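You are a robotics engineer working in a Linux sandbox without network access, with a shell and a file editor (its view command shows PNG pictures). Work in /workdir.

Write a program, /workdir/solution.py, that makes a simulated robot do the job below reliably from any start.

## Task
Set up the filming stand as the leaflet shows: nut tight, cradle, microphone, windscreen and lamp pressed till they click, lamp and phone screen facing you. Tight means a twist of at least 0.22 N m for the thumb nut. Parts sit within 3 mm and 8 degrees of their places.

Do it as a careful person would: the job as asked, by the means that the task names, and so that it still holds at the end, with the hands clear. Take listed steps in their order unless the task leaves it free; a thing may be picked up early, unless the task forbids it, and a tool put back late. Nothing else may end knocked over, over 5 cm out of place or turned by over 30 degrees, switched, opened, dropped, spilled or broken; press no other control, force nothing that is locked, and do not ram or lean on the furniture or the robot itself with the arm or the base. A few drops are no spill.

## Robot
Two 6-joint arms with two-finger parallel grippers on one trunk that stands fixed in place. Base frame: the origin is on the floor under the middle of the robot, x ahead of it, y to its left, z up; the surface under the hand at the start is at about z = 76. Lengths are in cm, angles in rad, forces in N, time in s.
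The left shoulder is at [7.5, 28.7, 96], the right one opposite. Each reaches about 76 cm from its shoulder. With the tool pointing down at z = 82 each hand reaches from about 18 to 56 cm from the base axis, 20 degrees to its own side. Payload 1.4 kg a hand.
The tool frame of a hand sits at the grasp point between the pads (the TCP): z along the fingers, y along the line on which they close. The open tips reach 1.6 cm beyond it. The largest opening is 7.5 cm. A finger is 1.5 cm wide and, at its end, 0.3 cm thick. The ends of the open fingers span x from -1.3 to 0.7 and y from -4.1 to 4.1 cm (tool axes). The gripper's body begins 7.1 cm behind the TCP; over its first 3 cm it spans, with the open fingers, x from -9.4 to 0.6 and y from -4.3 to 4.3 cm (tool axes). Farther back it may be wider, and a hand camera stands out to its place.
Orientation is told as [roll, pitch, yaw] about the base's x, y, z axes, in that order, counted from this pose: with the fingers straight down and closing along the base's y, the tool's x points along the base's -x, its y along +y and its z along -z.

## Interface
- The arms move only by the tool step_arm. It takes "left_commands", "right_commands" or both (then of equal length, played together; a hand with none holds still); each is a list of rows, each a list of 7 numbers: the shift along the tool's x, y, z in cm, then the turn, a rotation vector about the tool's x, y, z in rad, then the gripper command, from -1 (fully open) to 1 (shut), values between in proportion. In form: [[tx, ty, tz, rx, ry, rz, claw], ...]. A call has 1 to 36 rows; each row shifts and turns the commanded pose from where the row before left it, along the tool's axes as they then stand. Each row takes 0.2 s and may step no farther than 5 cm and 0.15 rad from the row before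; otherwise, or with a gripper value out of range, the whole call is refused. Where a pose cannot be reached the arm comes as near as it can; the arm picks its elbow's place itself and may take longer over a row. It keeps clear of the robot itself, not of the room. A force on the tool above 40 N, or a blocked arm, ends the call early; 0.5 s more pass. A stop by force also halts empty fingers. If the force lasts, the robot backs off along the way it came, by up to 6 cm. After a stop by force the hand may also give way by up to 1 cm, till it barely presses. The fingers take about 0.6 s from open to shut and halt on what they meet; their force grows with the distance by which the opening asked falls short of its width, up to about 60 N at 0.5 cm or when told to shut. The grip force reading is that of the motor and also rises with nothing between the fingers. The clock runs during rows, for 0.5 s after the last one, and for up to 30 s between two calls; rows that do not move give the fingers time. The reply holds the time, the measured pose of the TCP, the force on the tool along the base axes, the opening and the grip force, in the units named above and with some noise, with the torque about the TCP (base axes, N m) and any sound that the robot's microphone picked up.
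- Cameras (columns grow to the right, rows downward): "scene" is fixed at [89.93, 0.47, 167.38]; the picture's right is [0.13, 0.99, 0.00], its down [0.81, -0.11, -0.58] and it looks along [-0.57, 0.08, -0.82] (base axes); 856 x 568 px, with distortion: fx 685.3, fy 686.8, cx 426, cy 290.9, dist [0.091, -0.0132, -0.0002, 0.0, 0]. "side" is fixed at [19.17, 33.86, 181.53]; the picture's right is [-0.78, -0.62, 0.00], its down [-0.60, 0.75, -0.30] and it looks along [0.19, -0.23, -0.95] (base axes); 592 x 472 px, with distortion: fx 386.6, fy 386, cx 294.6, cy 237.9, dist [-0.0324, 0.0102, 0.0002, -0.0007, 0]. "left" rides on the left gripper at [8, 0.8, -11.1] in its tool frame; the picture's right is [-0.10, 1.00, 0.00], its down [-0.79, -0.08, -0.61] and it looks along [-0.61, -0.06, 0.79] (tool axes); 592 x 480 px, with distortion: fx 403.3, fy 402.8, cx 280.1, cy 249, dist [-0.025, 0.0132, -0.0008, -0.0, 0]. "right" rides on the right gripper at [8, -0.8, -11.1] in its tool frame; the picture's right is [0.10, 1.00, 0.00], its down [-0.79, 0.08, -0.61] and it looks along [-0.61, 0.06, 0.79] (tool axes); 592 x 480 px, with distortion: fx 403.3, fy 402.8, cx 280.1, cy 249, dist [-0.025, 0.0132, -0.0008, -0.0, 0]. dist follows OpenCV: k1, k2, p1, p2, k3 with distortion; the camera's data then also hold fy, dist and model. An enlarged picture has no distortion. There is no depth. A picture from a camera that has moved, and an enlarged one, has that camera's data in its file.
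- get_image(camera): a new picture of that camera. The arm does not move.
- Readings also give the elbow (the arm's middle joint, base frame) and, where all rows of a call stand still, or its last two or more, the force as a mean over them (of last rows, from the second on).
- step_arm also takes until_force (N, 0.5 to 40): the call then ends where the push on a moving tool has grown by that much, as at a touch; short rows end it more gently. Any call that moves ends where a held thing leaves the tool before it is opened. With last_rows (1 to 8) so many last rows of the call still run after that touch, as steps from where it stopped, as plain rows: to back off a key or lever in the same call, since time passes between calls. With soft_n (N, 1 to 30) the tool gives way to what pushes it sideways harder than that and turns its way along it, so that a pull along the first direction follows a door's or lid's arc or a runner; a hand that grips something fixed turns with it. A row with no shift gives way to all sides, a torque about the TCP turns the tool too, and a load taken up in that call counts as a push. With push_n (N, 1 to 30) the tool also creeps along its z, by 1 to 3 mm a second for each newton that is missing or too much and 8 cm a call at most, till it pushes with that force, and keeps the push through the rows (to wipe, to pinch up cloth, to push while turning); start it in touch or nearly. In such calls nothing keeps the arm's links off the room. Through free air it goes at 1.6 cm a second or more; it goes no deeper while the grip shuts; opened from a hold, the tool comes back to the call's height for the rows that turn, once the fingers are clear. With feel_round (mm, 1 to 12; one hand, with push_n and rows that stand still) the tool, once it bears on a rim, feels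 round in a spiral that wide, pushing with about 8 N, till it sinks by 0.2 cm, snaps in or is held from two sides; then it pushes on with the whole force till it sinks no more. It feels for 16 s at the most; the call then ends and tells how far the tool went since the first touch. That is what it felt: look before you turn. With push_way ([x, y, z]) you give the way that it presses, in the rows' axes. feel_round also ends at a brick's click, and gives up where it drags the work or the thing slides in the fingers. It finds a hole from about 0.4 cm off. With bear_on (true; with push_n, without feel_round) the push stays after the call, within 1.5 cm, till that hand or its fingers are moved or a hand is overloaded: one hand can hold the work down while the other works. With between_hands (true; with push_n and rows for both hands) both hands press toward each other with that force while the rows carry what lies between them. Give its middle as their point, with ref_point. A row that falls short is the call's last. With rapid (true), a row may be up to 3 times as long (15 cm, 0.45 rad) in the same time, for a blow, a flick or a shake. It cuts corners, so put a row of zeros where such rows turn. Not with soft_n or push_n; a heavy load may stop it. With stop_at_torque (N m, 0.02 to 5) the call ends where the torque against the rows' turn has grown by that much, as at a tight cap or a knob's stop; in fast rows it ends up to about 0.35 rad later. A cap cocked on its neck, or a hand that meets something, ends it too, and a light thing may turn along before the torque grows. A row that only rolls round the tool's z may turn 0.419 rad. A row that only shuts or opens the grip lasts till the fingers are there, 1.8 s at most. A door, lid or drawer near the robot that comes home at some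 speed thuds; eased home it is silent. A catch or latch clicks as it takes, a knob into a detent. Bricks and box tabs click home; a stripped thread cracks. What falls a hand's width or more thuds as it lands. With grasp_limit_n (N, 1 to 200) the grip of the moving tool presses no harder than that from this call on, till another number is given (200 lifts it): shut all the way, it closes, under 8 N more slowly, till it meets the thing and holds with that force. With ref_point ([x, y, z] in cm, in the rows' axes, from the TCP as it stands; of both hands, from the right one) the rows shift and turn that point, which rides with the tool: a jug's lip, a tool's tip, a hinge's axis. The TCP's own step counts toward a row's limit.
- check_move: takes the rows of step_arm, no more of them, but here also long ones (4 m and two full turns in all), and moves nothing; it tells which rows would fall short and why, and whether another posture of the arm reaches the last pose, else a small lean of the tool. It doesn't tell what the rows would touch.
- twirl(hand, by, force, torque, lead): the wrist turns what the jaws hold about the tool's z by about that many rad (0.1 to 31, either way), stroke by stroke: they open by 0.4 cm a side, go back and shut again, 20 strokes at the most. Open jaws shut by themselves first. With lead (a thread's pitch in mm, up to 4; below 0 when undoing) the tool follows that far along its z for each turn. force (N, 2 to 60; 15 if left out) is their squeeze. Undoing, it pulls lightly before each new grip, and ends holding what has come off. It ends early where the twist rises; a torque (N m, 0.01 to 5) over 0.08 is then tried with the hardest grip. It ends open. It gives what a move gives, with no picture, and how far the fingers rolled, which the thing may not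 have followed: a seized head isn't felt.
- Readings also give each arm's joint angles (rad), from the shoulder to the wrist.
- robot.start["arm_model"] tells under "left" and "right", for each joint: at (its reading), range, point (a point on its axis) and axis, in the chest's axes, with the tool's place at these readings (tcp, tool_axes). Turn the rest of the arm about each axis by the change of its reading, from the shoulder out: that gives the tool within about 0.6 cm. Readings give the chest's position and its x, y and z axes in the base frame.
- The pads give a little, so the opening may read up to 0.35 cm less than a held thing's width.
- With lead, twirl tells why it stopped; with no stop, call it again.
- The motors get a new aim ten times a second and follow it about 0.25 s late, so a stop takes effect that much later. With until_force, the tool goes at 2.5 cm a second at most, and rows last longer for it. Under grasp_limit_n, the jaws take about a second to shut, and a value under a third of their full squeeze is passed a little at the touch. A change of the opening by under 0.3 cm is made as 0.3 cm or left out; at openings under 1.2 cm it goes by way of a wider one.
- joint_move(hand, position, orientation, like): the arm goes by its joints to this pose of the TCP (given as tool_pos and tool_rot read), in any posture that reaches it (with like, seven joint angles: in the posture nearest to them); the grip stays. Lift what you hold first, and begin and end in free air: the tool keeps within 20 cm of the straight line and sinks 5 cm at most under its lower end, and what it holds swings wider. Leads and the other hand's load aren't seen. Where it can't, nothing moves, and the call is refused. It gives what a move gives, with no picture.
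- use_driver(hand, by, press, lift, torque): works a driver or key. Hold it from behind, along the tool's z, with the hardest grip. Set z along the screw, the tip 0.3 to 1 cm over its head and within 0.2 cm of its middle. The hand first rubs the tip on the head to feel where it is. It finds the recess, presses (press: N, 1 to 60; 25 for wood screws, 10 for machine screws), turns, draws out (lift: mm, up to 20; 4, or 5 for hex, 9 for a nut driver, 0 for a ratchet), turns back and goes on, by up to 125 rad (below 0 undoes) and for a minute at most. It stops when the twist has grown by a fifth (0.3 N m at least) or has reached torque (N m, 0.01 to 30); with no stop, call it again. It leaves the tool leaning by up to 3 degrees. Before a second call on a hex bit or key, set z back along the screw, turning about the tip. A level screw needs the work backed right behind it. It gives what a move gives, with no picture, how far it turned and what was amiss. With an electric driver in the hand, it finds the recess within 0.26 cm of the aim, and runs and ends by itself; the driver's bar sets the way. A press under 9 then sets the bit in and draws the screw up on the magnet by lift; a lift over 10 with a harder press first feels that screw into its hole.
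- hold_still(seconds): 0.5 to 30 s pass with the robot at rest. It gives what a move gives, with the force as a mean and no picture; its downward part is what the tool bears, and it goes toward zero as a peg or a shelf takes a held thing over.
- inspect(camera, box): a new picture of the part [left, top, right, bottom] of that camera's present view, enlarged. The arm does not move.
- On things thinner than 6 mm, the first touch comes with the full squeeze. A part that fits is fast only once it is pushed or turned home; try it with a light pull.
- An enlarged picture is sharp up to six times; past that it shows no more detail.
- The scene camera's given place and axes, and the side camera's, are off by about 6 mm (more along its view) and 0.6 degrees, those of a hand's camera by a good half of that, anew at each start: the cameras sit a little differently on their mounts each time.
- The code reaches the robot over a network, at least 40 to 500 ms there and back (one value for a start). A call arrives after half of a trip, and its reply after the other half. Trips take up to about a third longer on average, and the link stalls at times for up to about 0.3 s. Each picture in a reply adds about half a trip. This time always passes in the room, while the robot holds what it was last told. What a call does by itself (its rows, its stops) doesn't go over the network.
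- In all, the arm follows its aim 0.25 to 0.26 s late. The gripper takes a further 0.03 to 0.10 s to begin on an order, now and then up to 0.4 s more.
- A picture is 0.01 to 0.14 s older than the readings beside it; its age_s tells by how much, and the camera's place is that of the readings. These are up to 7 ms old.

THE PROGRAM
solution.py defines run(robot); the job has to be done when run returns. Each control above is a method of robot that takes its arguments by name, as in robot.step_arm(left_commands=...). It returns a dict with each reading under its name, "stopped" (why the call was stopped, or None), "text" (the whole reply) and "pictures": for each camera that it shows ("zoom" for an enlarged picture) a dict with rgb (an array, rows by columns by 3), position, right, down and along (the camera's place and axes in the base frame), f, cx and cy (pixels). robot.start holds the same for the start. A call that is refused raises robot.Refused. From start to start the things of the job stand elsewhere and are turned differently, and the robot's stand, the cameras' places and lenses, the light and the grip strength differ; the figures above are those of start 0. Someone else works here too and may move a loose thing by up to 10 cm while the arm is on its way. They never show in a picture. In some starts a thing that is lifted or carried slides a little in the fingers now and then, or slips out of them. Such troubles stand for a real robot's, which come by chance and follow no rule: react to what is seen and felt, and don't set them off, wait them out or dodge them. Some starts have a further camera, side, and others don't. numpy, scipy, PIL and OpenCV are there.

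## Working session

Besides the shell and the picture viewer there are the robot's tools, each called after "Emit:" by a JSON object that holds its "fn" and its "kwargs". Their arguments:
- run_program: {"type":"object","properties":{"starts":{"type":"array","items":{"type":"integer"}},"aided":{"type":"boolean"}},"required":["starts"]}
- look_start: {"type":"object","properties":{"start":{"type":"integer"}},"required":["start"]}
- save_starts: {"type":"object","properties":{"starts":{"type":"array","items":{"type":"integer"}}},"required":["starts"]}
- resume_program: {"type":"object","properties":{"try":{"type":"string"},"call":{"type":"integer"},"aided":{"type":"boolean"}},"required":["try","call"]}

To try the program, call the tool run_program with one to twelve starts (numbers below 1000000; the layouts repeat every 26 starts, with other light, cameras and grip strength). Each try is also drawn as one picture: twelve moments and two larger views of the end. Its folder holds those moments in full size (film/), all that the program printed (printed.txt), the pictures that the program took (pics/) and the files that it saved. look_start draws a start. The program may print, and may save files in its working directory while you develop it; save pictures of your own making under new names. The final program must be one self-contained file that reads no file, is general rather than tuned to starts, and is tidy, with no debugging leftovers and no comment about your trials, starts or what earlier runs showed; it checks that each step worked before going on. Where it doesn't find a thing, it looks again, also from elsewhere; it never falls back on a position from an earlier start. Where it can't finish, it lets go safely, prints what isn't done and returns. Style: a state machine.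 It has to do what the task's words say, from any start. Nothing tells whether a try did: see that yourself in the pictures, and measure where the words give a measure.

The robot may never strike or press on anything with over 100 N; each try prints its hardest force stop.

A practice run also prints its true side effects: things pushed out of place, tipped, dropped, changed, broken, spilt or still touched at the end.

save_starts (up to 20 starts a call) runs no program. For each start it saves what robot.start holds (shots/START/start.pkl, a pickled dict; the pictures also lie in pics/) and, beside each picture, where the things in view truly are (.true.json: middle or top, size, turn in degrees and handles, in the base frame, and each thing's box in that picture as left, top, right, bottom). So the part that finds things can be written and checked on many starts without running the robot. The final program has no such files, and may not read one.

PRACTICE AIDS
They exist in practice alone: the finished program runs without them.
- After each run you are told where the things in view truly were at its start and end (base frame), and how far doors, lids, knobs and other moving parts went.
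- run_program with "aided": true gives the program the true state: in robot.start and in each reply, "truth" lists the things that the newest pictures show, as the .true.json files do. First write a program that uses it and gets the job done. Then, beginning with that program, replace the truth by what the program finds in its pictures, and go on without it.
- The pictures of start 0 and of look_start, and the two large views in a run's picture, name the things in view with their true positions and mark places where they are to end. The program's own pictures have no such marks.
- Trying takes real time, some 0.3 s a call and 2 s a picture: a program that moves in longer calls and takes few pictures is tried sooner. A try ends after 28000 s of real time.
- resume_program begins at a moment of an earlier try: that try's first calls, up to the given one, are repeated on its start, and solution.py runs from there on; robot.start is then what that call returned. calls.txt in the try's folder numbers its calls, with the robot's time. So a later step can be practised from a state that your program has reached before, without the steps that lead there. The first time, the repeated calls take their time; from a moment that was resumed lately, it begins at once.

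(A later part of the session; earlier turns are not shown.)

```bash
cd /workdir && cat src/hand.py src/grasp.py src/belief.py src/arm.py
```

```text
# ---------------------------------------------------------------- the robot's own shapes

FINGER = np.array([  # sections from root to tip: pad and back on the camera's side, then back and pad on the far side
    [(0.70, 0.23, -5.20), (0.52, 2.62, -5.56), (-6.73, 1.20, -5.09), (-6.73, 0.34, -5.09)],
    [(0.70, 0.05, -1.50), (0.51, 0.76, -1.07), (-3.30, 0.50, -1.32), (-3.30, 0.10, -1.32)],
    [(0.59, 0.00, 0.35), (0.48, 0.51, 0.42), (-1.87, 0.30, 0.25), (-1.87, 0.01, 0.25)],
    [(0.43, 0.00, 1.66), (0.50, 0.27, 1.69), (-0.61, 0.20, 1.66), (-0.61, 0.01, 1.66)]])
FINGER_ROOT = np.array([[(0.8, 0.3, -7.0), (0.8, 3.0, -7.0), (-9.4, 2.4, -7.0), (-9.4, 0.3, -7.0)],
                        [(0.8, 0.3, -5.7), (0.8, 3.0, -5.7), (-9.4, 2.4, -5.7), (-9.4, 0.3, -5.7)], FINGER[0]])
OPEN = 7.5


def finger_shape(side):
    rings, root = (r[:, ::side] * [1, side, 1] for r in (FINGER, FINGER_ROOT))
    shape = Shape(0.45).loft(rings, METAL, solid=False, creases=False)
    for k in range(len(rings) - 1):
        shape.solid(rings[k:k + 2])
    shape.grain = 1.0
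    return shape.solid(root)


def palm_shape(camera):
    """Rail, motor and camera, in the tool's frame."""
    shape = Shape(1.0).solid(box((-9.2, 0.6), (-4.3, 4.3), (-9.0, -7.1))).solid(box((-10.0, -7.0), (-1.8, 1.8), (-12.0, -8.8)))
    shape.solid(rod((-4.4, 0, -8.8), (-4.4, 0, -21.0), 3.2))
    shape.solid(box((-1.1, 1.1), (-1.1, 1.1), (-2.3, -0.1)), camera)
    return shape.solid(rod((-2, 0, -11.8), apply(camera, -1.8 * Z), 0.6))


def link_shapes(chain):
    """Upper arm, forearm and wrist housing, where they lie in the arm model's posture."""
    _, shoulder, elbow, pitch = chain.points[:4]
    across, outward = chain.axes[1], unit(chain.points[4] - chain.wrist)
    fore = unit(pitch - elbow)
    upper = Shape(2.5).solid(rod(shoulder, elbow, 4.2))
    forearm = Shape(2.0).solid(rod(elbow + 5 * np.cross(fore, across), pitch, 3.8)).solid(rod(elbow - 4 * across, elbow + 4 * across, 5.5))
    housing = Shape(1.2).solid(rod(pitch - 3.8 * across, pitch + 3.8 * across, 3.5))
    housing.solid(rod(chain.wrist + 3.3 * outward, chain.wrist + 9.5 * outward, 3.3))
    return upper, forearm, housing.solid(rod(pitch, chain.wrist + 5.5 * outward, 3.2))


# ---------------------------------------------------------------- the leaflet's steps, and how each part can be held

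Grasp = namedtuple('Grasp', 'T width cost depth', defaults=[3.5])  # the tool's pose in the part's frame, and its way in
Step = namedtuple('Step', 'part on seat turns entry squeeze fasten')
LYING = turn(Y, 90)
RESTS = dict(remote=pose(), nut=pose(), windscreen=pose(),
             cradle=pose([-1.58, 0, 0.795]) @ LYING, microphone=pose([-2.0, 0, 1.03]) @ LYING)
STEPS = [  # seat in the frame of the part that bears it; turns that look alike; height at which it first meets; grip in N
    Step('remote', 'foot', pose(RING), 1, 0.4, 20, None),
    Step('bar', 'foot', pose(POST + 6.07 * Z), 1, 5.33, 60, None),
    Step('nut', 'foot', pose(POST + 9.0 * Z), 24, 2.4, 20, 'tighten'),
    Step('cradle', 'bar', pose([0, -13.47, 1]), 2, 0.91, 45, 'press'),
    Step('microphone', 'bar', pose([0, 10.5, 1]), 24, 0.9, 45, 'press'),
    Step('windscreen', 'microphone', pose(3.6 * Z), 24, 2.65, 12, 'press'),
    Step('phone', 'cradle', pose(0.35 * Z), 2, 2.8, 40, None),
    Step('lamp', 'foot', pose(POST + 9.0 * Z), 1, 2.4, 50, 'press')]
LEANS = (-30, -15, 0, 12, 24, 34, 44)


def pinch(point, heading, lean, roll=0.0, deep=1.0):
    """The tool's pose with a point between its pads, this deep from their tips."""
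    return tool_pose(point, heading, lean, roll) @ pose([0.1 + 0.3 * max(deep - 0.6, 0), 0, deep - 1.66])


def low_pinch(point, heading, lean, deep=0.6, tilt=0.0, width=0.0):
    """A pinch above a point, with the lower fingertip down at its height; tilt leans the hand toward one finger."""
    T = pose(point) @ turn(Z, heading) @ turn(X, tilt) @ pinch((0, 0, 0), 0, lean, deep=deep)
    tips = np.vstack([(FINGER.reshape(-1, 3) + Y * (width / 2 + 0.6)) * [1, side, 1] for side in (1, -1)])
    rise = point[2] - apply(T, tips)[:, 2].min()
    return pose(-rise * T[:3, 2] / -T[2, 2] if tilt else rise * Z) @ T


def lean_cost(lean):
    return (max(lean - 20, 0) / 35) ** 2 + (min(lean, 0) / 35) ** 2


def remote_grasps():
    for heading, slant, lean in itertools.product((90, -90), (0, -15, 15), LEANS):
        yield Grasp(low_pinch([0, 0.45, 0.48], heading + slant, lean, 0.45), 3.31 + 0.015 * abs(slant), lean_cost(lean) + 0.4 * abs(slant))


def round_grasps(width, floor):
    for heading, lean in itertools.product(range(0, 360, 15), LEANS):
        yield Grasp(low_pinch([0, 0, floor], heading, lean, 0.7), width, lean_cost(lean))


def bar_grasps():
    for y, heading, lean in itertools.product((-5, -2.5, 0, 2.5), (90, -90), LEANS):
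        yield Grasp(pinch([0, y, 0.5], heading, lean), 3.0, lean_cost(lean) + 0.1 * abs(y + 1))
    for y, heading, roll in itertools.product((-9, -6, -3.5, 3.5, 6), (-40, -20, 0, 20, 40), (90, -90)):
        yield Grasp(pinch([0, y, 0.5], heading, 90, roll, 1.2), 1.0, 0.5 + 0.1 * abs(y + 1))


def cradle_grasps():
    lying = inv(RESTS['cradle'])
    for y, heading, lean in itertools.product((-3.7, -3.35, -1.9, 1.9, 3.35, 3.7), (90, -90), LEANS):
        yield Grasp(lying @ low_pinch([0, y, 0.25], heading, lean), 3.16, lean_cost(lean) + 0.03 * y * y + 2 * (abs(y) > 3.5))
    for y, heading, lean, tilt in itertools.product((-2.2, 2.2), (90, -90), (0, 24), (-16, 16)):
        yield Grasp(lying @ low_pinch([0, y, 0.2], heading, lean, tilt=tilt, width=3.5), 3.5, 6.0)
    for y, heading, lean in itertools.product((-2.6, 0, 2.6), (90, -90), range(-90, 91, 15)):
        yield Grasp(pinch([0, y, 1.9], heading, lean), 1.59, 0.4 * abs(y))


def microphone_grasps():
    lying = inv(RESTS['microphone'])
    for x, heading, lean in itertools.product((-0.6, 0.6, 1.4), (0, 180), (-40, *LEANS)):
        yield Grasp(lying @ low_pinch([x, 0, 0.22], heading, lean, 0.8), 2.06, 0.5 * lean_cost(lean) + 0.3 * abs(x))
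    for x, heading, lean, tilt in itertools.product((-0.6, 1.0), (0, 180), (-20, 0, 24), (-18, 18)):
        yield Grasp(lying @ pose(1.03 * Z) @ turn(X, tilt) @ pose(-1.03 * Z) @ low_pinch([x, 0, 0.66], heading, lean, 0.5), 2.06, 3.0)
    for heading, lean in itertools.product((-25, 25, 155, 205), (-20, 0, 24, 40)):
        yield Grasp(lying @ low_pinch([0.3, 0, 0.22], heading, lean, 0.8), 2.9, 6.0)


def phone_grasps():
    points = [(y, z) for y in (-1.6, 1.6) for z in (3.0, 7.3, 10.3)] + [(0, 12.4)]
    for (y, z), heading, lean in itertools.product(points, (90, -90), range(-150, 181, 20)):
        yield Grasp(pinch([0, y, z], heading, lean, deep=1.5), 0.8, 0.1 * math.hypot(y, z - 7.3))
    for z, heading, lean in itertools.product((7.3, 10.0, 12.5), (0, 180), range(-30, 91, 20)):
        yield Grasp(pinch([0, 0, z], heading, lean), 7.2, 2.0 + 0.1 * abs(z - 7.3))


def lamp_grasps():
    for hour in (0, 1, 2, 3, 4, 5, 7, 8, 9, 10, 11):
        dial, cost = pose(11.35 * Z) @ turn(X, 30 * hour), 1.2 * abs(math.sin(hour * math.pi / 6))
        for heading, lean in itertools.product((90, -90), range(-60, 61, 15)):
            yield Grasp(dial @ pinch([0, 0, 6.8], heading, lean, deep=1.2), 2.02, cost + 0.3)
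        for heading, roll in itertools.product((-30, -20, -10, 0, 10, 20, 30), (90, -90)):
            yield Grasp(dial @ pinch([0, 0, 6.75], heading, 90, roll, 0.6) @ pose(0.5 * X), 2.5, cost + 0.5)


GRASPS = dict(remote=remote_grasps, bar=bar_grasps, nut=lambda: round_grasps(3.46, 0.3), cradle=cradle_grasps,
              microphone=microphone_grasps, windscreen=lambda: round_grasps(3.4, 0.6), phone=phone_grasps, lamp=lamp_grasps)


# ---------------------------------------------------------------- what is known of all poses

class Belief:
    """A tree of frames, with the joint covariance of six error terms for each."""

    def __init__(self):
        self.frames, self.covariance = [], np.zeros((0, 0))

    def add(self, frame):
        self.frames.append(frame)
        self.covariance = np.pad(self.covariance, (0, 6))
        return slice(len(self.covariance) - 6, len(self.covariance))

    def values(self):
        return [frame.value for frame in self.frames]

    def set(self, values, step=None):
        """Takes up earlier values, changed by a step in the error terms."""
        for frame, value in zip(self.frames, values):
            frame.value = value
            if step is not None and step[frame.slot].any():
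                frame.nudge(step[frame.slot])
        self.refresh()

    def refresh(self):
        for frame in sorted(self.frames, key=lambda f: len(f.line())):
            frame.T = frame.local() if frame.parent is None else frame.parent.T @ frame.local()

    def spread(self, frame, other, point):
        """How uncertain a point of one frame is against another frame, along x, y and z."""
        J = np.c_[np.eye(3), -skew(point)] @ (frame.jacobian() - other.jacobian())
        return np.sqrt(np.maximum(np.diag(J @ self.covariance @ J.T), 0))


class Frame:
    """A pose that rides on another; with a shape it is a thing. Its error is a twist in its parent's axes."""

    def __init__(self, belief, name, parent=None, value=np.eye(4), shape=None, blur=-0.04):
        self.belief, self.name, self.parent, self.value, self.shape, self.blur = belief, name, parent, value, shape, blur
        self.slot = belief.add(self)
        self.T = self.basis() @ self.local()

    @property
    def position(self):
        return self.T[:3, 3]

    def basis(self):
        return np.eye(4) if self.parent is None else self.parent.T

    def line(self):
        """This frame and all that it rides on."""
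        return [self] + (self.parent.line() if self.parent else [])

    def local(self):
        return self.value

    def nudge(self, step):
        self.value = screw(step) @ self.value

    def twists(self):
        return adjoint(self.basis())

    def jacobian(self):
        """Its twist in the base frame for each of the belief's error terms."""
        J = np.zeros((6, len(self.belief.covariance)))
        for frame in self.line():
            J[:, frame.slot] = frame.twists()
        return J

    def loosen(self, shift, degrees, about=None):
        """Adds doubt, along and about the axes of a pose (by default the base's axes at its own place)."""
        spreads = np.r_[np.broadcast_to(shift, 3), np.radians(np.broadcast_to(degrees, 3))]
        A = adjoint(inv(self.basis()) @ (pose(self.position) if about is None else about)) * spreads
        self.belief.covariance[self.slot, self.slot] += A @ A.T
        return self

    def fade(self, keep):
        """Keeps only this share of its error's ties to the rest."""
        self.belief.covariance[self.slot] *= keep
        self.belief.covariance[:, self.slot] *= keep

    def put(self, parent, T):
        """Sets it at a pose in the base frame, riding on a parent and free of doubt."""
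        self.parent = parent
        self.value = inv(self.basis()) @ T
        self.fade(0)
        self.belief.refresh()
        return self


class Flange(Frame):
    """Where the joints put the tool; its value is what each joint is off from its reading."""

    def __init__(self, belief, parent, chain, doubt):
        self.chain, self.reading = chain, chain.zero
        super().__init__(belief, 'flange', parent, np.zeros(6))
        belief.covariance[self.slot, self.slot] = np.diag(np.radians(doubt) ** 2)

    def local(self):
        return self.chain.forward(self.reading + self.value)

    def nudge(self, step):
        self.value = self.value + step

    def twists(self):
        return adjoint(self.basis()) @ self.chain.twists(self.reading + self.value)


# ---------------------------------------------------------------- moving the arms

class Setback(Exception):
    """A step went wrong in a way that another try may mend."""


class Arm:
    """One arm. Its joints are springs with friction, so each aim is led by the lag that its joint will show."""
    STIFFNESS = np.array([8000, 8000, 8000, 1000, 1000, 1000])  # N cm / rad

    def __init__(self, robot, belief, side):
        start = robot.start
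        self.robot, self.belief, self.side, self.sign = robot, belief, side, 1 if side == 'left' else -1
        self.chain = Chain(start['arm_model'][side], np.array(start['chest position']))
        self.aim = self.read_pose(start)
        mount = inv(self.aim) @ camera_pose(start['pictures'][side])
        self.base = Frame(belief, 'base').loosen(0.1, 0.05, pose(self.chain.points[0]))
        self.flange = Flange(belief, self.base, self.chain, [0.7, 0.7, 0.7, 1.8, 1.8, 2.5])
        self.hand = Frame(belief, 'palm', self.flange, shape=palm_shape(mount), blur=0.3)
        self.camera = Frame(belief, side, self.hand, mount).loosen(0.25, 0.2)
        self.fingers = [Frame(belief, 'finger', self.hand, shape=finger_shape(s), blur=0.03) for s in (1, -1)]
        self.links = [Frame(belief, 'link', self.base, shape=shape, blur=0.5) for shape in link_shapes(self.chain)]
        self.bodies = [self.hand, *self.fingers, *self.links]
        self.lens = Lens(start['pictures'][side], self.camera)
        self.lag = np.radians([[0, 0.28], [0.12, 0.58], [-0.35, 0.55], [0.15, 0.45], [0.05, 0.33], [0, 0.38]])  # sag, friction
        self.lag_doubt = np.tile(np.diag(np.radians([0.3, 0.15]) ** 2), (6, 1, 1))
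        self.claw, self.load, self.clicks = -1.0, np.zeros(6), 0
        self.read(start)

    @property
    def q(self):
        return self.flange.reading

    def read_pose(self, reply):
        return pose(reply[self.side + '_tool_pos'], Rotation.from_euler('xyz', reply[self.side + '_tool_rot']).as_matrix() @ TOOL_DOWN)

    def read(self, reply):
        """Takes in a reply's readings; the farther the arm went, the less its last sighting counts."""
        q = self.chain.inverse(self.read_pose(reply))
        moved = length(q - self.q)
        self.flange.reading, self.width = q, reply[self.side + '_grip_width']
        keep = math.exp(-moved / 0.6 - 0.03 * (moved > 0.001))
        self.hand.value = between(np.eye(4), self.hand.value, keep)
        self.hand.fade(keep)
        self.hand.loosen(0.1 * math.sqrt(1 - keep ** 2), 0.3 * math.sqrt(1 - keep ** 2))
        self.lag_doubt += np.diag([0.004, 0.001]) ** 2 * moved + np.diag([0.0003, 0.0001]) ** 2
        for finger, s in zip(self.fingers, (1, -1)):
            finger.value = pose(Y * s * self.width / 2)
        for link, T in zip(self.links, self.chain.links(q + self.flange.value)[1:]):
            link.value = T
        self.belief.refresh()

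    def joints_for(self, T):
        """The readings at which the hand truly has this pose."""
        return self.chain.inverse(inv(self.base.T) @ T @ inv(self.hand.value)) - self.flange.value

    def pose_at(self, q):
        return self.base.T @ self.chain.forward(q + self.flange.value) @ self.hand.value

    def placed(self, q, width):
        """Palm, fingers and links for a stack of readings: each a shape, its poses and the margin that it needs."""
        hand, links = self.pose_at(q), self.base.T @ self.chain.links(q + self.flange.value)
        fingers = [(f.shape, hand @ pose(np.multiply.outer(s * width / 2, Y)), 0.0) for f, s in zip(self.fingers, (1, -1))]
        return [(self.hand.shape, hand, 0.5), *fingers, *[(link.shape, links[:, k + 1], 0.8) for k, link in enumerate(self.links)]]

    def obstacles(self, q, width):
        return [(shape, poses[0], margin + 0.5) for shape, poses, margin in self.placed(q[None], width)]

    @staticmethod
    def sweep(change):
        """About how far the hand's parts move for a change of the joints."""
        return length(change * [50, 50, 45, 25, 22, 13])

    def send(self, aims, **options):
        """Plays these commanded poses."""
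        for first in range(0, len(aims), 36):
            chunk = aims[first:first + 36]
            steps = inv(np.array([self.aim, *chunk[:-1]])) @ chunk
            rows = np.c_[steps[:, :3, 3], rotvec(steps[:, :3, :3]), np.full(len(steps), self.claw)]
            reply = self.robot.step_arm(**{self.side + '_commands': rows.tolist()}, **options)
            self.read(reply)
            self.aim = chunk[-1]
            self.clicks += 'click' in reply['text']
            if reply['stopped'] or 'out of reach' in reply['text']:
                self.anchor(reply)
                raise Setback(reply['stopped'] or f'the {self.side} hand fell short')

    def anchor(self, reply):
        """After a call that was cut short, makes the place where the arm stands its commanded pose."""
        self.aim, self.load = self.read_pose(reply), np.zeros(6)
        if not reply['stopped']:
            with contextlib.suppress(self.robot.Refused):
                self.read(self.robot.joint_move(hand=self.side, position=reply[self.side + '_tool_pos'],
                                                orientation=reply[self.side + '_tool_rot'], like=reply[self.side + '_joint angles']))

    def follow(self, path, load=None):
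        """Follows a path of readings; load is how far the joints are to be wound up against a contact."""
        sag, friction = self.lag.T
        before, anchor, last = self.q, self.q, self.chain.inverse(self.aim)
        lead, commands = np.clip(last - self.q - sag - self.load, -friction - 0.004, friction + 0.004), []
        for target, wound in zip(path, np.broadcast_to(0 if load is None else load, np.shape(path))):
            way = np.sign(target - anchor) * (np.abs(target - anchor) > 0.0006)
            least = np.where(np.abs(target - before) < 0.006, np.maximum(friction, way * lead), friction)
            lead, anchor = np.where(way, way * least, lead), np.where(way, target, anchor)
            command = target + sag + lead + wound
            command = np.clip(command, self.chain.limits[:, 0] + 0.01, self.chain.limits[:, 1] - 0.01)
            A, B = self.chain.forward(np.array([last, command]))
            pieces = 1 + int(max(length(A[:3, 3] - B[:3, 3]) / 4.5, angle_between(A, B) / 7.8))
            commands.extend(np.linspace(last, command, pieces + 1)[1:])
            last = command
        unloaded, self.load = load is None and not self.load.any(), wound
        self.send(self.chain.forward(np.array(commands + [last])))
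        if unloaded:
            for j in np.flatnonzero((np.abs(anchor - before) > 0.008) & (lead * (anchor - before) > 0)):
                row = np.array([1, np.sign(lead[j])])
                gain = self.lag_doubt[j] @ row / (row @ self.lag_doubt[j] @ row + 0.002 ** 2)
                self.lag[j] += gain * np.clip(last[j] - self.q[j] - row @ self.lag[j], -0.02, 0.02)
                self.lag_doubt[j] -= np.outer(gain, row @ self.lag_doubt[j])
            self.lag[:, 1] = np.clip(self.lag[:, 1], 0.002, 0.025)

    def travel(self, vias):
        """Goes through these joint angles, easing in and out at each."""
        path = [self.q]
        for via in vias:
            rows = 3 + int(max(self.sweep(via - path[-1]) / 2.6, np.abs(via - path[-1]).max() / 0.07))
            path.extend(path[-1] + np.outer(1 - np.cos(np.linspace(0, math.pi, rows + 1)[1:]), via - path[-1]) / 2)
        self.follow(np.array(path[1:]))

    def winding(self, force, point, torque=(0, 0, 0)):
        """How far the joints have to be wound up to put this force on a point, and this torque (N cm)."""
        return self.flange.twists().T @ np.r_[force, np.cross(point, force) + torque] / self.STIFFNESS

    def line(self, T, pace=1.0):
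        """The readings on a straight way of the hand, with at most this many cm to a row."""
        rows = 1 + int(max(length(T[:3, 3] - self.hand.position), angle_between(T, self.hand.T) / 4) / pace)
        return self.joints_for(between(self.hand.T, T, np.arange(1, rows + 1) / rows))

    def settle(self, T, point=None, within=(0.06, 0.06, 0.15), degrees=1.0, tries=6):
        """Nudges the hand to a pose, till a point that rides with it (by default the TCP) is this near its place.

        A joint never stops just where it should, so each nudge uses only those joints that are worth that scatter."""
        local = np.zeros(3) if point is None else apply(inv(self.hand.T), point)
        scale = 1 / np.r_[np.broadcast_to(within, 3), np.radians([degrees] * 3)]
        for left in range(tries, -1, -1):
            here = apply(self.hand.T, local)
            error = scale * np.r_[apply(T, local) - here, rotvec(T[:3, :3] @ self.hand.T[:3, :3].T)]
            if length(error) < 1 or not left:
                return length(error) < 1
            if length(error / scale * [1, 1, 1, 10, 10, 10]) > 0.6:
                self.follow(self.line(T, 0.7))
                continue
            effects = scale[:, None] * (adjoint(pose(-here)) @ self.flange.twists())
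            choices = []
            for joints in itertools.product((0, 1), repeat=6):
                A = effects * joints
                step = np.linalg.solve(A.T @ A + 2000 * np.eye(6), A.T @ error)
                choices.append((length(error - A @ step) ** 2 + 2000 * step @ step + (A * A).sum() * 0.0015 ** 2, step))
            self.follow([self.q + min(choices[1:], key=lambda choice: choice[0])[1]])

    def grip(self, width, force=None):
        self.claw = float(np.clip(1 - 2 * width / OPEN, -1, 1))
        self.send(np.array([self.aim] * (5 if force else 2)), **({'grasp_limit_n': force} if force else {}))
```

```bash
cd /workdir && cat src/world.py src/job.py
```

```text
# ---------------------------------------------------------------- the scene

TABLE, BOARD = 76.0, 0.9  # height of the top, and thickness of the board on it
SHAPES = dict(foot=foot_shape, remote=remote_shape, bar=bar_shape, nut=nut_shape, cradle=cradle_shape,
              microphone=microphone_shape, windscreen=windscreen_shape, phone=phone_shape, lamp=lamp_shape)
HOLDERS = dict(foot=pose([5, 0, 0]), bar=pose([-12, 1, 1]), phone=pose([7.5, -32, 0]) @ turn(Z, 90), lamp=pose([7, 30, 1.2]))
LOOSE = dict(  # the turns that tell a resting part's poses apart, and points of it that show a tone
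    windscreen=(1, [(RED, lathe([(1.1, 0.8), (1.1, 2.0), (0.7, 3.2)], 6).reshape(-1, 3))]),
    nut=(1, [(RED, at_height(circle(1.2, 12), 1.2))]),
    remote=(16, [(RED, at_height(circle(0.3, 4) + [0, 0.71], 1.2)), (LIGHT, at_height(inset(EGG, 0.4), 1.1))]),
    cradle=(24, [(DARK, np.mgrid[0:1, -3.4:3.5:1.7, 0.5:2.8:1.1].reshape(3, -1).T)]),
    microphone=(24, [(DARK, lathe([(0.5, z) for z in (0.4, 1.1, 1.8, 2.5, 3.7)], 4).reshape(-1, 3))]))


def room_shape():
    """The table and the leaflet, in the board's frame."""
    leaflet = np.array([at_height(rectangle(depth, 46) + [x, 0], z) for x, depth, z in ((30, 19.5, -0.9), (33, 1.0, 28))])
    return Shape(4.0).solid(box((-17, 60), (-100, 100), (-5, -BOARD))).solid(leaflet)


class World:
    """The arms, the cameras and the things, as far as they have been seen."""

    def __init__(self, robot):
        self.robot, self.belief = robot, Belief()
        self.arms = {side: Arm(robot, self.belief, side) for side in HANDS}
        self.lenses = {side: arm.lens for side, arm in self.arms.items()}
        self.fixed = [name for name in ('scene', 'side') if name in robot.start['pictures']]
        for name in self.fixed:
            picture = robot.start['pictures'][name]
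            camera = Frame(self.belief, name, None, camera_pose(picture))
            self.lenses[name] = Lens(picture, camera.loosen([0.6, 0.6, 1.2], 0.6, camera.T))
        self.board = Frame(self.belief, 'board', None, pose([45, 5, TABLE + BOARD]), board_shape())
        self.room = Frame(self.belief, 'room', self.board, shape=room_shape())
        self.things = {name: Frame(self.belief, name, self.board, HOLDERS.get(name, pose()), make())
                       for name, make in SHAPES.items()}
        self.missing = {self.things[name] for name in LOOSE}

    def known(self):
        return [self.board] + [thing for thing in self.things.values() if thing not in self.missing]

    def holder(self, thing):
        return next((arm for arm in self.arms.values() if thing.parent is arm.hand), None)

    def other(self, arm):
        return self.arms[HANDS[arm.sign > 0]]

    def obstacles(self, without=()):
        return [(thing.shape, thing.T, 0.0) for thing in self.known() + [self.room] if thing not in without]

    def solids(self):
        return self.known() + [self.room] + [body for arm in self.arms.values() for body in arm.bodies]

    def take(self, name, point=None, radius=0.0):
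        """A new view, enlarged round a point if one is given."""
        lens = self.lenses[name]
        if point is not None:
            middle, depth = lens.project(point)
            half = lens.size * max(1 / 12, radius * lens.f / max(depth, 1) / lens.size[1])
            if half[1] < 0.42 * lens.size[1]:
                middle = np.clip(middle, half, lens.size - half)
                reply = self.robot.inspect(camera=name, box=[int(v) for v in np.r_[middle - half, middle + half]])
                return View(reply['pictures']['zoom'], lens.camera)
        return View(self.robot.get_image(camera=name)['pictures'][name], lens.camera)

    def fit(self, views, bodies, count=3):
        return Fit(self.belief, views, bodies, self.solids()).solve(count)

    def learn(self, views, bodies, least=0.3):
        """Fits things to the views, and keeps the result if the views bear it out."""
        fit = self.fit(views, bodies)
        fit.keep() if fit.quality > least else fit.drop()
        return fit

    def look(self, cameras, point=None, radius=0.0, without=None):
        """New views, each tied to the things that it shows, but for one that may have moved."""
        views = []
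        for name in cameras:
            own = name in self.arms and point is not None and length(self.arms[name].hand.position - point) < 18
            views.append(self.take(name, None if own else point, radius))
            fingers = self.arms[name].fingers if own else []
            self.learn(views[-1:], [thing for thing in self.known() if without not in thing.line()] + fingers)
        return views

    def watchers(self, thing, point, radius):
        """The cameras that see a fair part of a thing round a point."""
        cloud = apply(thing.T, thing.shape.cloud)
        cloud = cloud[np.argsort(length(cloud - point))[:max(20, (length(cloud - point) < radius).sum())]]
        others = [body for body in self.solids() if body is not thing]
        return [name for name, lens in self.lenses.items() if lens.shows(cloud, others).mean() > 0.25]

    def measure(self, thing, views, doubts, about=None):
        """Fits a thing anew, with ever wider doubts (cm, degrees) till the views bear it out; gives how well they do."""
        covariance, tried = self.belief.covariance.copy(), []
        about = pose(apply(thing.T, thing.shape.middle)) if about is None else about
        for shift, degrees in doubts:
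            self.belief.covariance = covariance.copy()
            fit = self.fit(views, [thing.loosen(shift, degrees, about)])
            tried.append((fit.quality - 0.04 * len(tried), fit, self.belief.values(), self.belief.covariance))
            fit.drop()
            if fit.quality > 0.62:
                break
        _, fit, values, self.belief.covariance = max(tried, key=lambda result: result[0])
        if fit.quality > 0.3:
            self.belief.set(values)
            fit.keep()
        else:
            self.belief.covariance = covariance
        return fit.quality

    def find_board(self, views):
        """Searches the table within the arms' reach for the board with the things in its holders."""
        doubts, tried = self.belief.covariance.copy(), []
        for x, y in itertools.product((35, 45, 55), (-9, 0, 9, 18)):
            self.board.put(None, pose([x, y, TABLE + BOARD])).loosen([4, 4, 0.3], [0.1, 0.1, 2])
            fit = self.fit(views[:1], self.known(), 1)
            tried.append((fit.quality, self.board.T))
            fit.drop()
        self.belief.covariance = doubts
        self.board.put(None, max(tried, key=lambda t: t[0])[1]).loosen([1.5, 1.5, 0.3], [0.1, 0.1, 1])
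        if self.learn(views[:1], self.known()).quality < 0.3:
            return False
        for view in views[1:]:
            self.learn([view], self.known())
        for name in HOLDERS:
            self.things[name].loosen([0.06, 0.06, 0.02], [0.3, 0.3, 0.4])
        return True

    def shader(self, view):
        """A function that tells how far points (in the board's frame) show a tone against the bare board."""
        cells = np.mgrid[-16:16.1:2, -42:42.1:2, 0:1].reshape(3, -1).T
        bare = view.shows(apply(self.board.T, cells), self.solids())
        if bare.sum() < 12:
            return None
        colours = np.log(view.colours(view.project(apply(self.board.T, cells[bare]))[0][None])[0] + 14)
        backdrop = np.median(colours[cKDTree(cells[bare]).query(cells, min(45, bare.sum()))[1]], 1).reshape(17, 43, 3)
        free, log = np.ones(view.size[::-1], np.uint8), np.log(view.rgb + 14)
        for body in self.solids():
            for corners in body.shape.corners[body is self.board or body is self.room:]:
                uv, depth = view.project(apply(body.T, corners))
                if depth.min() > 1:
                    cv2.fillConvexPoly(free, cv2.convexHull(np.clip(uv, -9000, 9000).astype(np.int32)), 0)

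        def shade(points, tone):
            uv = view.project(apply(self.board.T, points))[0].round().astype(int)
            inside = ((uv >= 0) & (uv < view.size)).all(-1)
            u, v = np.moveaxis(uv * inside[..., None], -1, 0)
            i, j = np.moveaxis(np.clip((points[..., :2] + [17, 43]) // 2, 0, [16, 42]).astype(int), -1, 0)
            r, g, b = np.moveaxis(log[v, u] - backdrop[i, j], -1, 0)
            level = {RED: (r - g - 0.15) / 0.25, DARK: (-g - 0.15) / 0.45 - np.maximum(r - g - 0.2, 0) / 0.2,
                     LIGHT: np.minimum((b - 0.04) / 0.14, (b - r + 0.04) / 0.06)}[tone]
            return np.where(inside & (free[v, u] > 0), np.clip(level, 0, 1), np.nan)
        return shade

    def spots(self, thing, views):
        """The likeliest poses of a loose part, by its tones in the views."""
        rest, (turns, marks) = RESTS[thing.name], LOOSE[thing.name]
        shaders = [shade for shade in map(self.shader, views) if shade]

        def mean(points, tone):
            found = np.array([shade(points, tone) for shade in shaders]).reshape(-1, *points.shape[:-1])
            return np.nansum(found, (0, -1)) / (np.isfinite(found).sum((0, -1)) + 0.4 * points.shape[-2])

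        grid = pose(np.mgrid[-18:18.1:0.6, -44:44.1:0.6, 0:1].reshape(3, -1).T)
        taken = np.vstack([apply(inv(self.board.T) @ other.T, other.shape.cloud) for other in self.known()])
        taken = cKDTree(taken[(taken[:, 2] > 0.3) & (taken[:, 2] < 3.5), :2])
        grid, tone = grid[taken.query(grid[:, :2, 3])[0] > 1.6], marks[0][0]
        blobs = mean(apply(grid, at_height(circle(0.4, 4), 1.1)), tone) - 0.6 * mean(apply(grid, at_height(circle(3.5, 8), 0.3)), tone)
        poses = (grid[np.argsort(-blobs)[:500], None] @ turn(Z, np.arange(turns) * 360 / turns) @ rest).reshape(-1, 4, 4)
        body = apply(rest, thing.shape.cloud)[:, :2]
        rim = body[np.argmax(body @ circle(1, 16).T, 0)] + circle(1.3, 16)
        scores = np.mean([mean(apply(poses, points), t) for t, points in marks], 0)
        scores -= 0.6 * mean(apply(poses @ inv(rest), at_height(rim, 0.3)), marks[-1][0])
        scores *= taken.query(apply(poses, marks[-1][1])[..., :2])[0].min(1) > 0.3
        middles, chosen = apply(poses, thing.shape.cloud.mean(0)), []
        while len(chosen) < 6 and scores.max() > (0.55 * chosen[0][0] if chosen else 0.15):
            best = scores.argmax()
            chosen.append((scores[best], self.board.T @ poses[best]))
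            scores[(length(middles - middles[best]) < 2.5) & (angle_between(poses, poses[best]) < 100)] = 0
        return chosen

    def rest(self, thing, T, shift=0.5, degrees=8.0):
        """Takes a thing to lie on the board about there."""
        self.missing.discard(thing)
        about = pose(apply(T, thing.shape.cloud.mean(0)))
        thing.put(self.board, T).loosen([shift, shift, 0.02], [0.3, 0.3, degrees], about)

    def search(self, thing, views):
        """Looks for a loose part all over the board; gives how well it was found, and where."""
        self.missing.add(thing)
        results = [(0.0, thing.T)]
        for score, T in self.spots(thing, views):
            self.rest(thing, T)
            fit = self.fit(views, [thing], 1)
            results.append((fit.share(thing) * min(1.0, 0.4 + score), thing.T))
        self.missing.add(thing)
        return max(results, key=lambda result: result[0])

    def find(self, things, views):
        """Finds these parts, the plainest first, so that none is taken for another."""
        self.missing.update(things)
        found = {thing: self.search(thing, views) for thing in things}
        for thing in sorted(things, key=lambda thing: -found[thing][0]):
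            score, T = found[thing]
            if any(length(T[:3, 3] - other.position) < 4 for other in things if other not in self.missing):
                score, T = self.search(thing, views)
            if score > 0.25:
                self.rest(thing, T, 0.3, 4.0)
        return found


# ---------------------------------------------------------------- the job

NUDGED, KNOCKED = ([0.25, 0.25, 0.04], [1, 1, 4]), ([0.9, 0.9, 0.2], [6, 6, 14])  # doubts of a resting part (cm, degrees)
GRIPPED, SLIPPED = (0.12, 2.5), (0.45, 10)  # doubts of a held one


class Job:
    """The state machine: each state does its work, checks it and returns the next state."""

    def __init__(self, robot):
        self.world = World(robot)
        self.todo, self.done = list(STEPS), []
        self.move, self.grasps, self.shunned, self.setbacks = None, {}, [], 0

    def run(self, state):
        while state:
            try:
                state = state()
            except Setback as trouble:
                print(f'{self.step.part}: {trouble}')
                state = self.recover

    @property
    def step(self):
        return self.todo[0]

    @property
    def thing(self):
        return self.world.things[self.step.part]

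    def seats(self):
        step = self.step
        return self.world.things[step.on].T @ step.seat @ turn(Z, np.arange(step.turns) * 360 / step.turns)

    # -------- moves that several states share

    def go(self, arm, T):
        goal = arm.joints_for(T)
        if arm.sweep(goal - arm.q) > 0.5:
            arm.travel(free_way(self.world, arm, goal))

    def park(self, arm):
        T = tool_pose([20, 36 * arm.sign, 101], -12 * arm.sign, 15)
        if length(arm.hand.position - T[:3, 3]) > 4:
            self.go(arm, T)

    def vantage(self, arm, T, width, load=None):
        """The pose near a given one from which the hand has the most room to come or go."""
        poses = np.array([raised(backed(T, 0 if load else back), up) for back, up in ((2, 2), (0, 3), (3, 0), (1, 1), (0, 1.5), (0, 0))])
        q = arm.joints_for(poses)
        room = clearance(arm.placed(q, width), self.world.obstacles([load]), 2.0)
        return poses[np.argmax(room - np.arange(len(poses)) * 0.15 - 20 * np.maximum(0.06 - arm.chain.margin(q), 0))]

    def sight(self, arm, doubts, wide=False, point=None):
        """Looks at the part with this hand's camera, and with the others too if asked; gives how well it shows."""
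        world, thing = self.world, self.thing
        point = apply(thing.T, thing.shape.middle) if point is None else point
        cameras = [arm.side] + [name for name in world.watchers(thing, point, 4.0) if wide and name != arm.side]
        self.views = world.look(cameras, point, 5.5, thing)
        holder = world.holder(thing)
        return world.measure(thing, self.views, doubts, holder.hand.T if holder else None)

    def hold(self, arm, grasp):
        """Shuts the fingers on the part and checks that they have it."""
        arm.grip(0, self.step.squeeze)
        if not grasp.width - 1.1 < arm.width < grasp.width + 0.35 or arm.width < 0.3:
            arm.grip(grasp.width + PLAY)
            raise Setback('the fingers missed it')
        self.thing.put(arm.hand, self.thing.T).loosen(*GRIPPED, arm.hand.T)

    def let_go(self, arm, grasp, parent, play=PLAY):
        """Opens the fingers and backs away."""
        self.thing.put(parent, self.thing.T)
        arm.grip(grasp.width + play)
        self.back_off(arm, grasp)

    def back_off(self, arm, grasp):
        out = backed(arm.hand.T, grasp.depth)
        arm.follow(np.vstack([arm.line(out, 0.8), arm.joints_for(self.vantage(arm, out, arm.width))]))

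    # -------- states

    def survey(self):
        world = self.world
        pictures = world.robot.start['pictures']
        views = [View(pictures[name], world.lenses[name].camera) for name in world.fixed + list(HANDS)]
        if not world.find_board(views):
            raise Setback('the board is not in sight')
        for arm, view in zip(world.arms.values(), views[-2:]):
            world.learn([view], arm.fingers)
        for arm in world.arms.values():
            self.park(arm)
        world.find([world.things[name] for name in LOOSE], world.look(world.lenses))
        return self.plan

    def plan(self):
        world, thing = self.world, self.thing
        if thing in world.missing:
            return self.search
        if thing.name not in self.grasps:
            self.grasps[thing.name] = usable_grasps(thing, world.arms['left'])
        self.move = Route(world, self.step, self.grasps[thing.name], self.seats(), self.shunned).solve()
        if not world.holder(thing):
            return self.pick
        return self.seat if not self.move.onward else self.hand_over if self.move.aloft else self.set_down

    def search(self):
        world = self.world
        for arm in world.arms.values():
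            self.park(arm)
        world.find([self.thing], world.look(world.lenses, without=self.thing))
        if self.thing in world.missing:
            raise Setback('it is not in sight')
        return self.plan

    def pick(self):
        world, thing, (arm, grasp) = self.world, self.thing, self.move.hold
        planned = thing.T @ grasp.T
        self.park(world.other(arm))
        arm.grip(grasp.width + PLAY)
        self.go(arm, self.vantage(arm, backed(planned, grasp.depth), arm.width))
        if self.sight(arm, [NUDGED, KNOCKED], wide=True) < 0.4:
            world.missing.add(thing)
            raise Setback('it is not where it was')
        target = thing.T @ grasp.T
        if length(target[:3, 3] - planned[:3, 3]) > 0.8 or angle_between(target, planned) > 6:
            return self.plan
        for back in (grasp.depth - 0.7, 0):
            arm.settle(backed(thing.T @ grasp.T, back), within=0.15, degrees=2, tries=3)
            self.sight(arm, [(0.02, 0.3), NUDGED])
        arm.settle(thing.T @ grasp.T, within=0.13, degrees=2, tries=3)
        self.hold(arm, grasp)
        arm.follow(arm.line(raised(arm.hand.T, LIFT), 0.6))
        if self.sight(arm, [GRIPPED, SLIPPED], wide=True) < 0.35:
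            raise Setback('it does not show in the fingers')
        return self.plan

    def carry(self, arm, T):
        """Takes the held part to a pose, or to somewhat above it."""
        self.park(self.world.other(arm))
        self.go(arm, self.vantage(arm, T @ inv(self.thing.value), arm.width, self.thing))

    def steer(self, arm, T, **limits):
        """Brings the held part to a pose."""
        return arm.settle(T @ inv(self.thing.value), self.thing.position, **limits)

    def set_down(self):
        (arm, grasp), goal = self.move.hold, self.move.goal
        self.carry(arm, raised(goal, 1.5))
        self.sight(arm, [GRIPPED, SLIPPED])
        self.steer(arm, raised(goal, 0.6), within=0.2, tries=2)
        arm.follow(arm.line(raised(goal, -0.1) @ inv(self.thing.value), 0.25))
        self.let_go(arm, grasp, self.world.board)
        self.world.rest(self.thing, goal)
        self.sight(arm, [NUDGED, KNOCKED])
        return self.plan

    def seat(self):
        world, step, thing, (arm, grasp) = self.world, self.step, self.thing, self.move.hold
        base = world.things[step.on]
        place = inv(base.T) @ self.move.goal
        above = lambda height: base.T @ place @ pose(height * Z)
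        self.carry(arm, above(step.entry + 1.0))
        self.sight(arm, [GRIPPED, SLIPPED], wide=True, point=thing.position)
        for attempt in range(4):
            self.steer(arm, above(step.entry + 0.3))
            self.sight(arm, [(0.02, 0.4), GRIPPED], wide=attempt == 0, point=thing.position)
            if length((inv(above(0)) @ thing.T)[:2, 3]) < 0.06:
                break
        arm.follow(arm.line(above(-0.1) @ inv(thing.value), 0.25))
        self.sight(arm, [(0.05, 1.0), SLIPPED], wide=True, point=thing.position)
        return getattr(self, step.fasten or 'release')

    def release(self):
        arm, grasp = self.move.hold
        self.let_go(arm, grasp, self.world.things[self.step.on], 0.8)
        self.thing.loosen(0.1, 2)
        self.sight(arm, [(0.05, 1.0), SLIPPED], wide=True, point=self.thing.position)
        self.done.append(self.todo.pop(0))
        return self.plan if self.todo else None

    def recover(self):
        world, thing = self.world, self.thing
        self.setbacks += 1
        if self.setbacks > 3:
            return None
        holder = world.holder(thing)
        if holder:
            holder.grip(0, self.step.squeeze)
            if holder.width < 0.3:
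                thing.put(world.board, thing.T)
                world.missing.add(thing)
                holder.grip(OPEN)
        return self.plan


def run(robot):
    job = Job(robot)
    job.run(job.survey)
```

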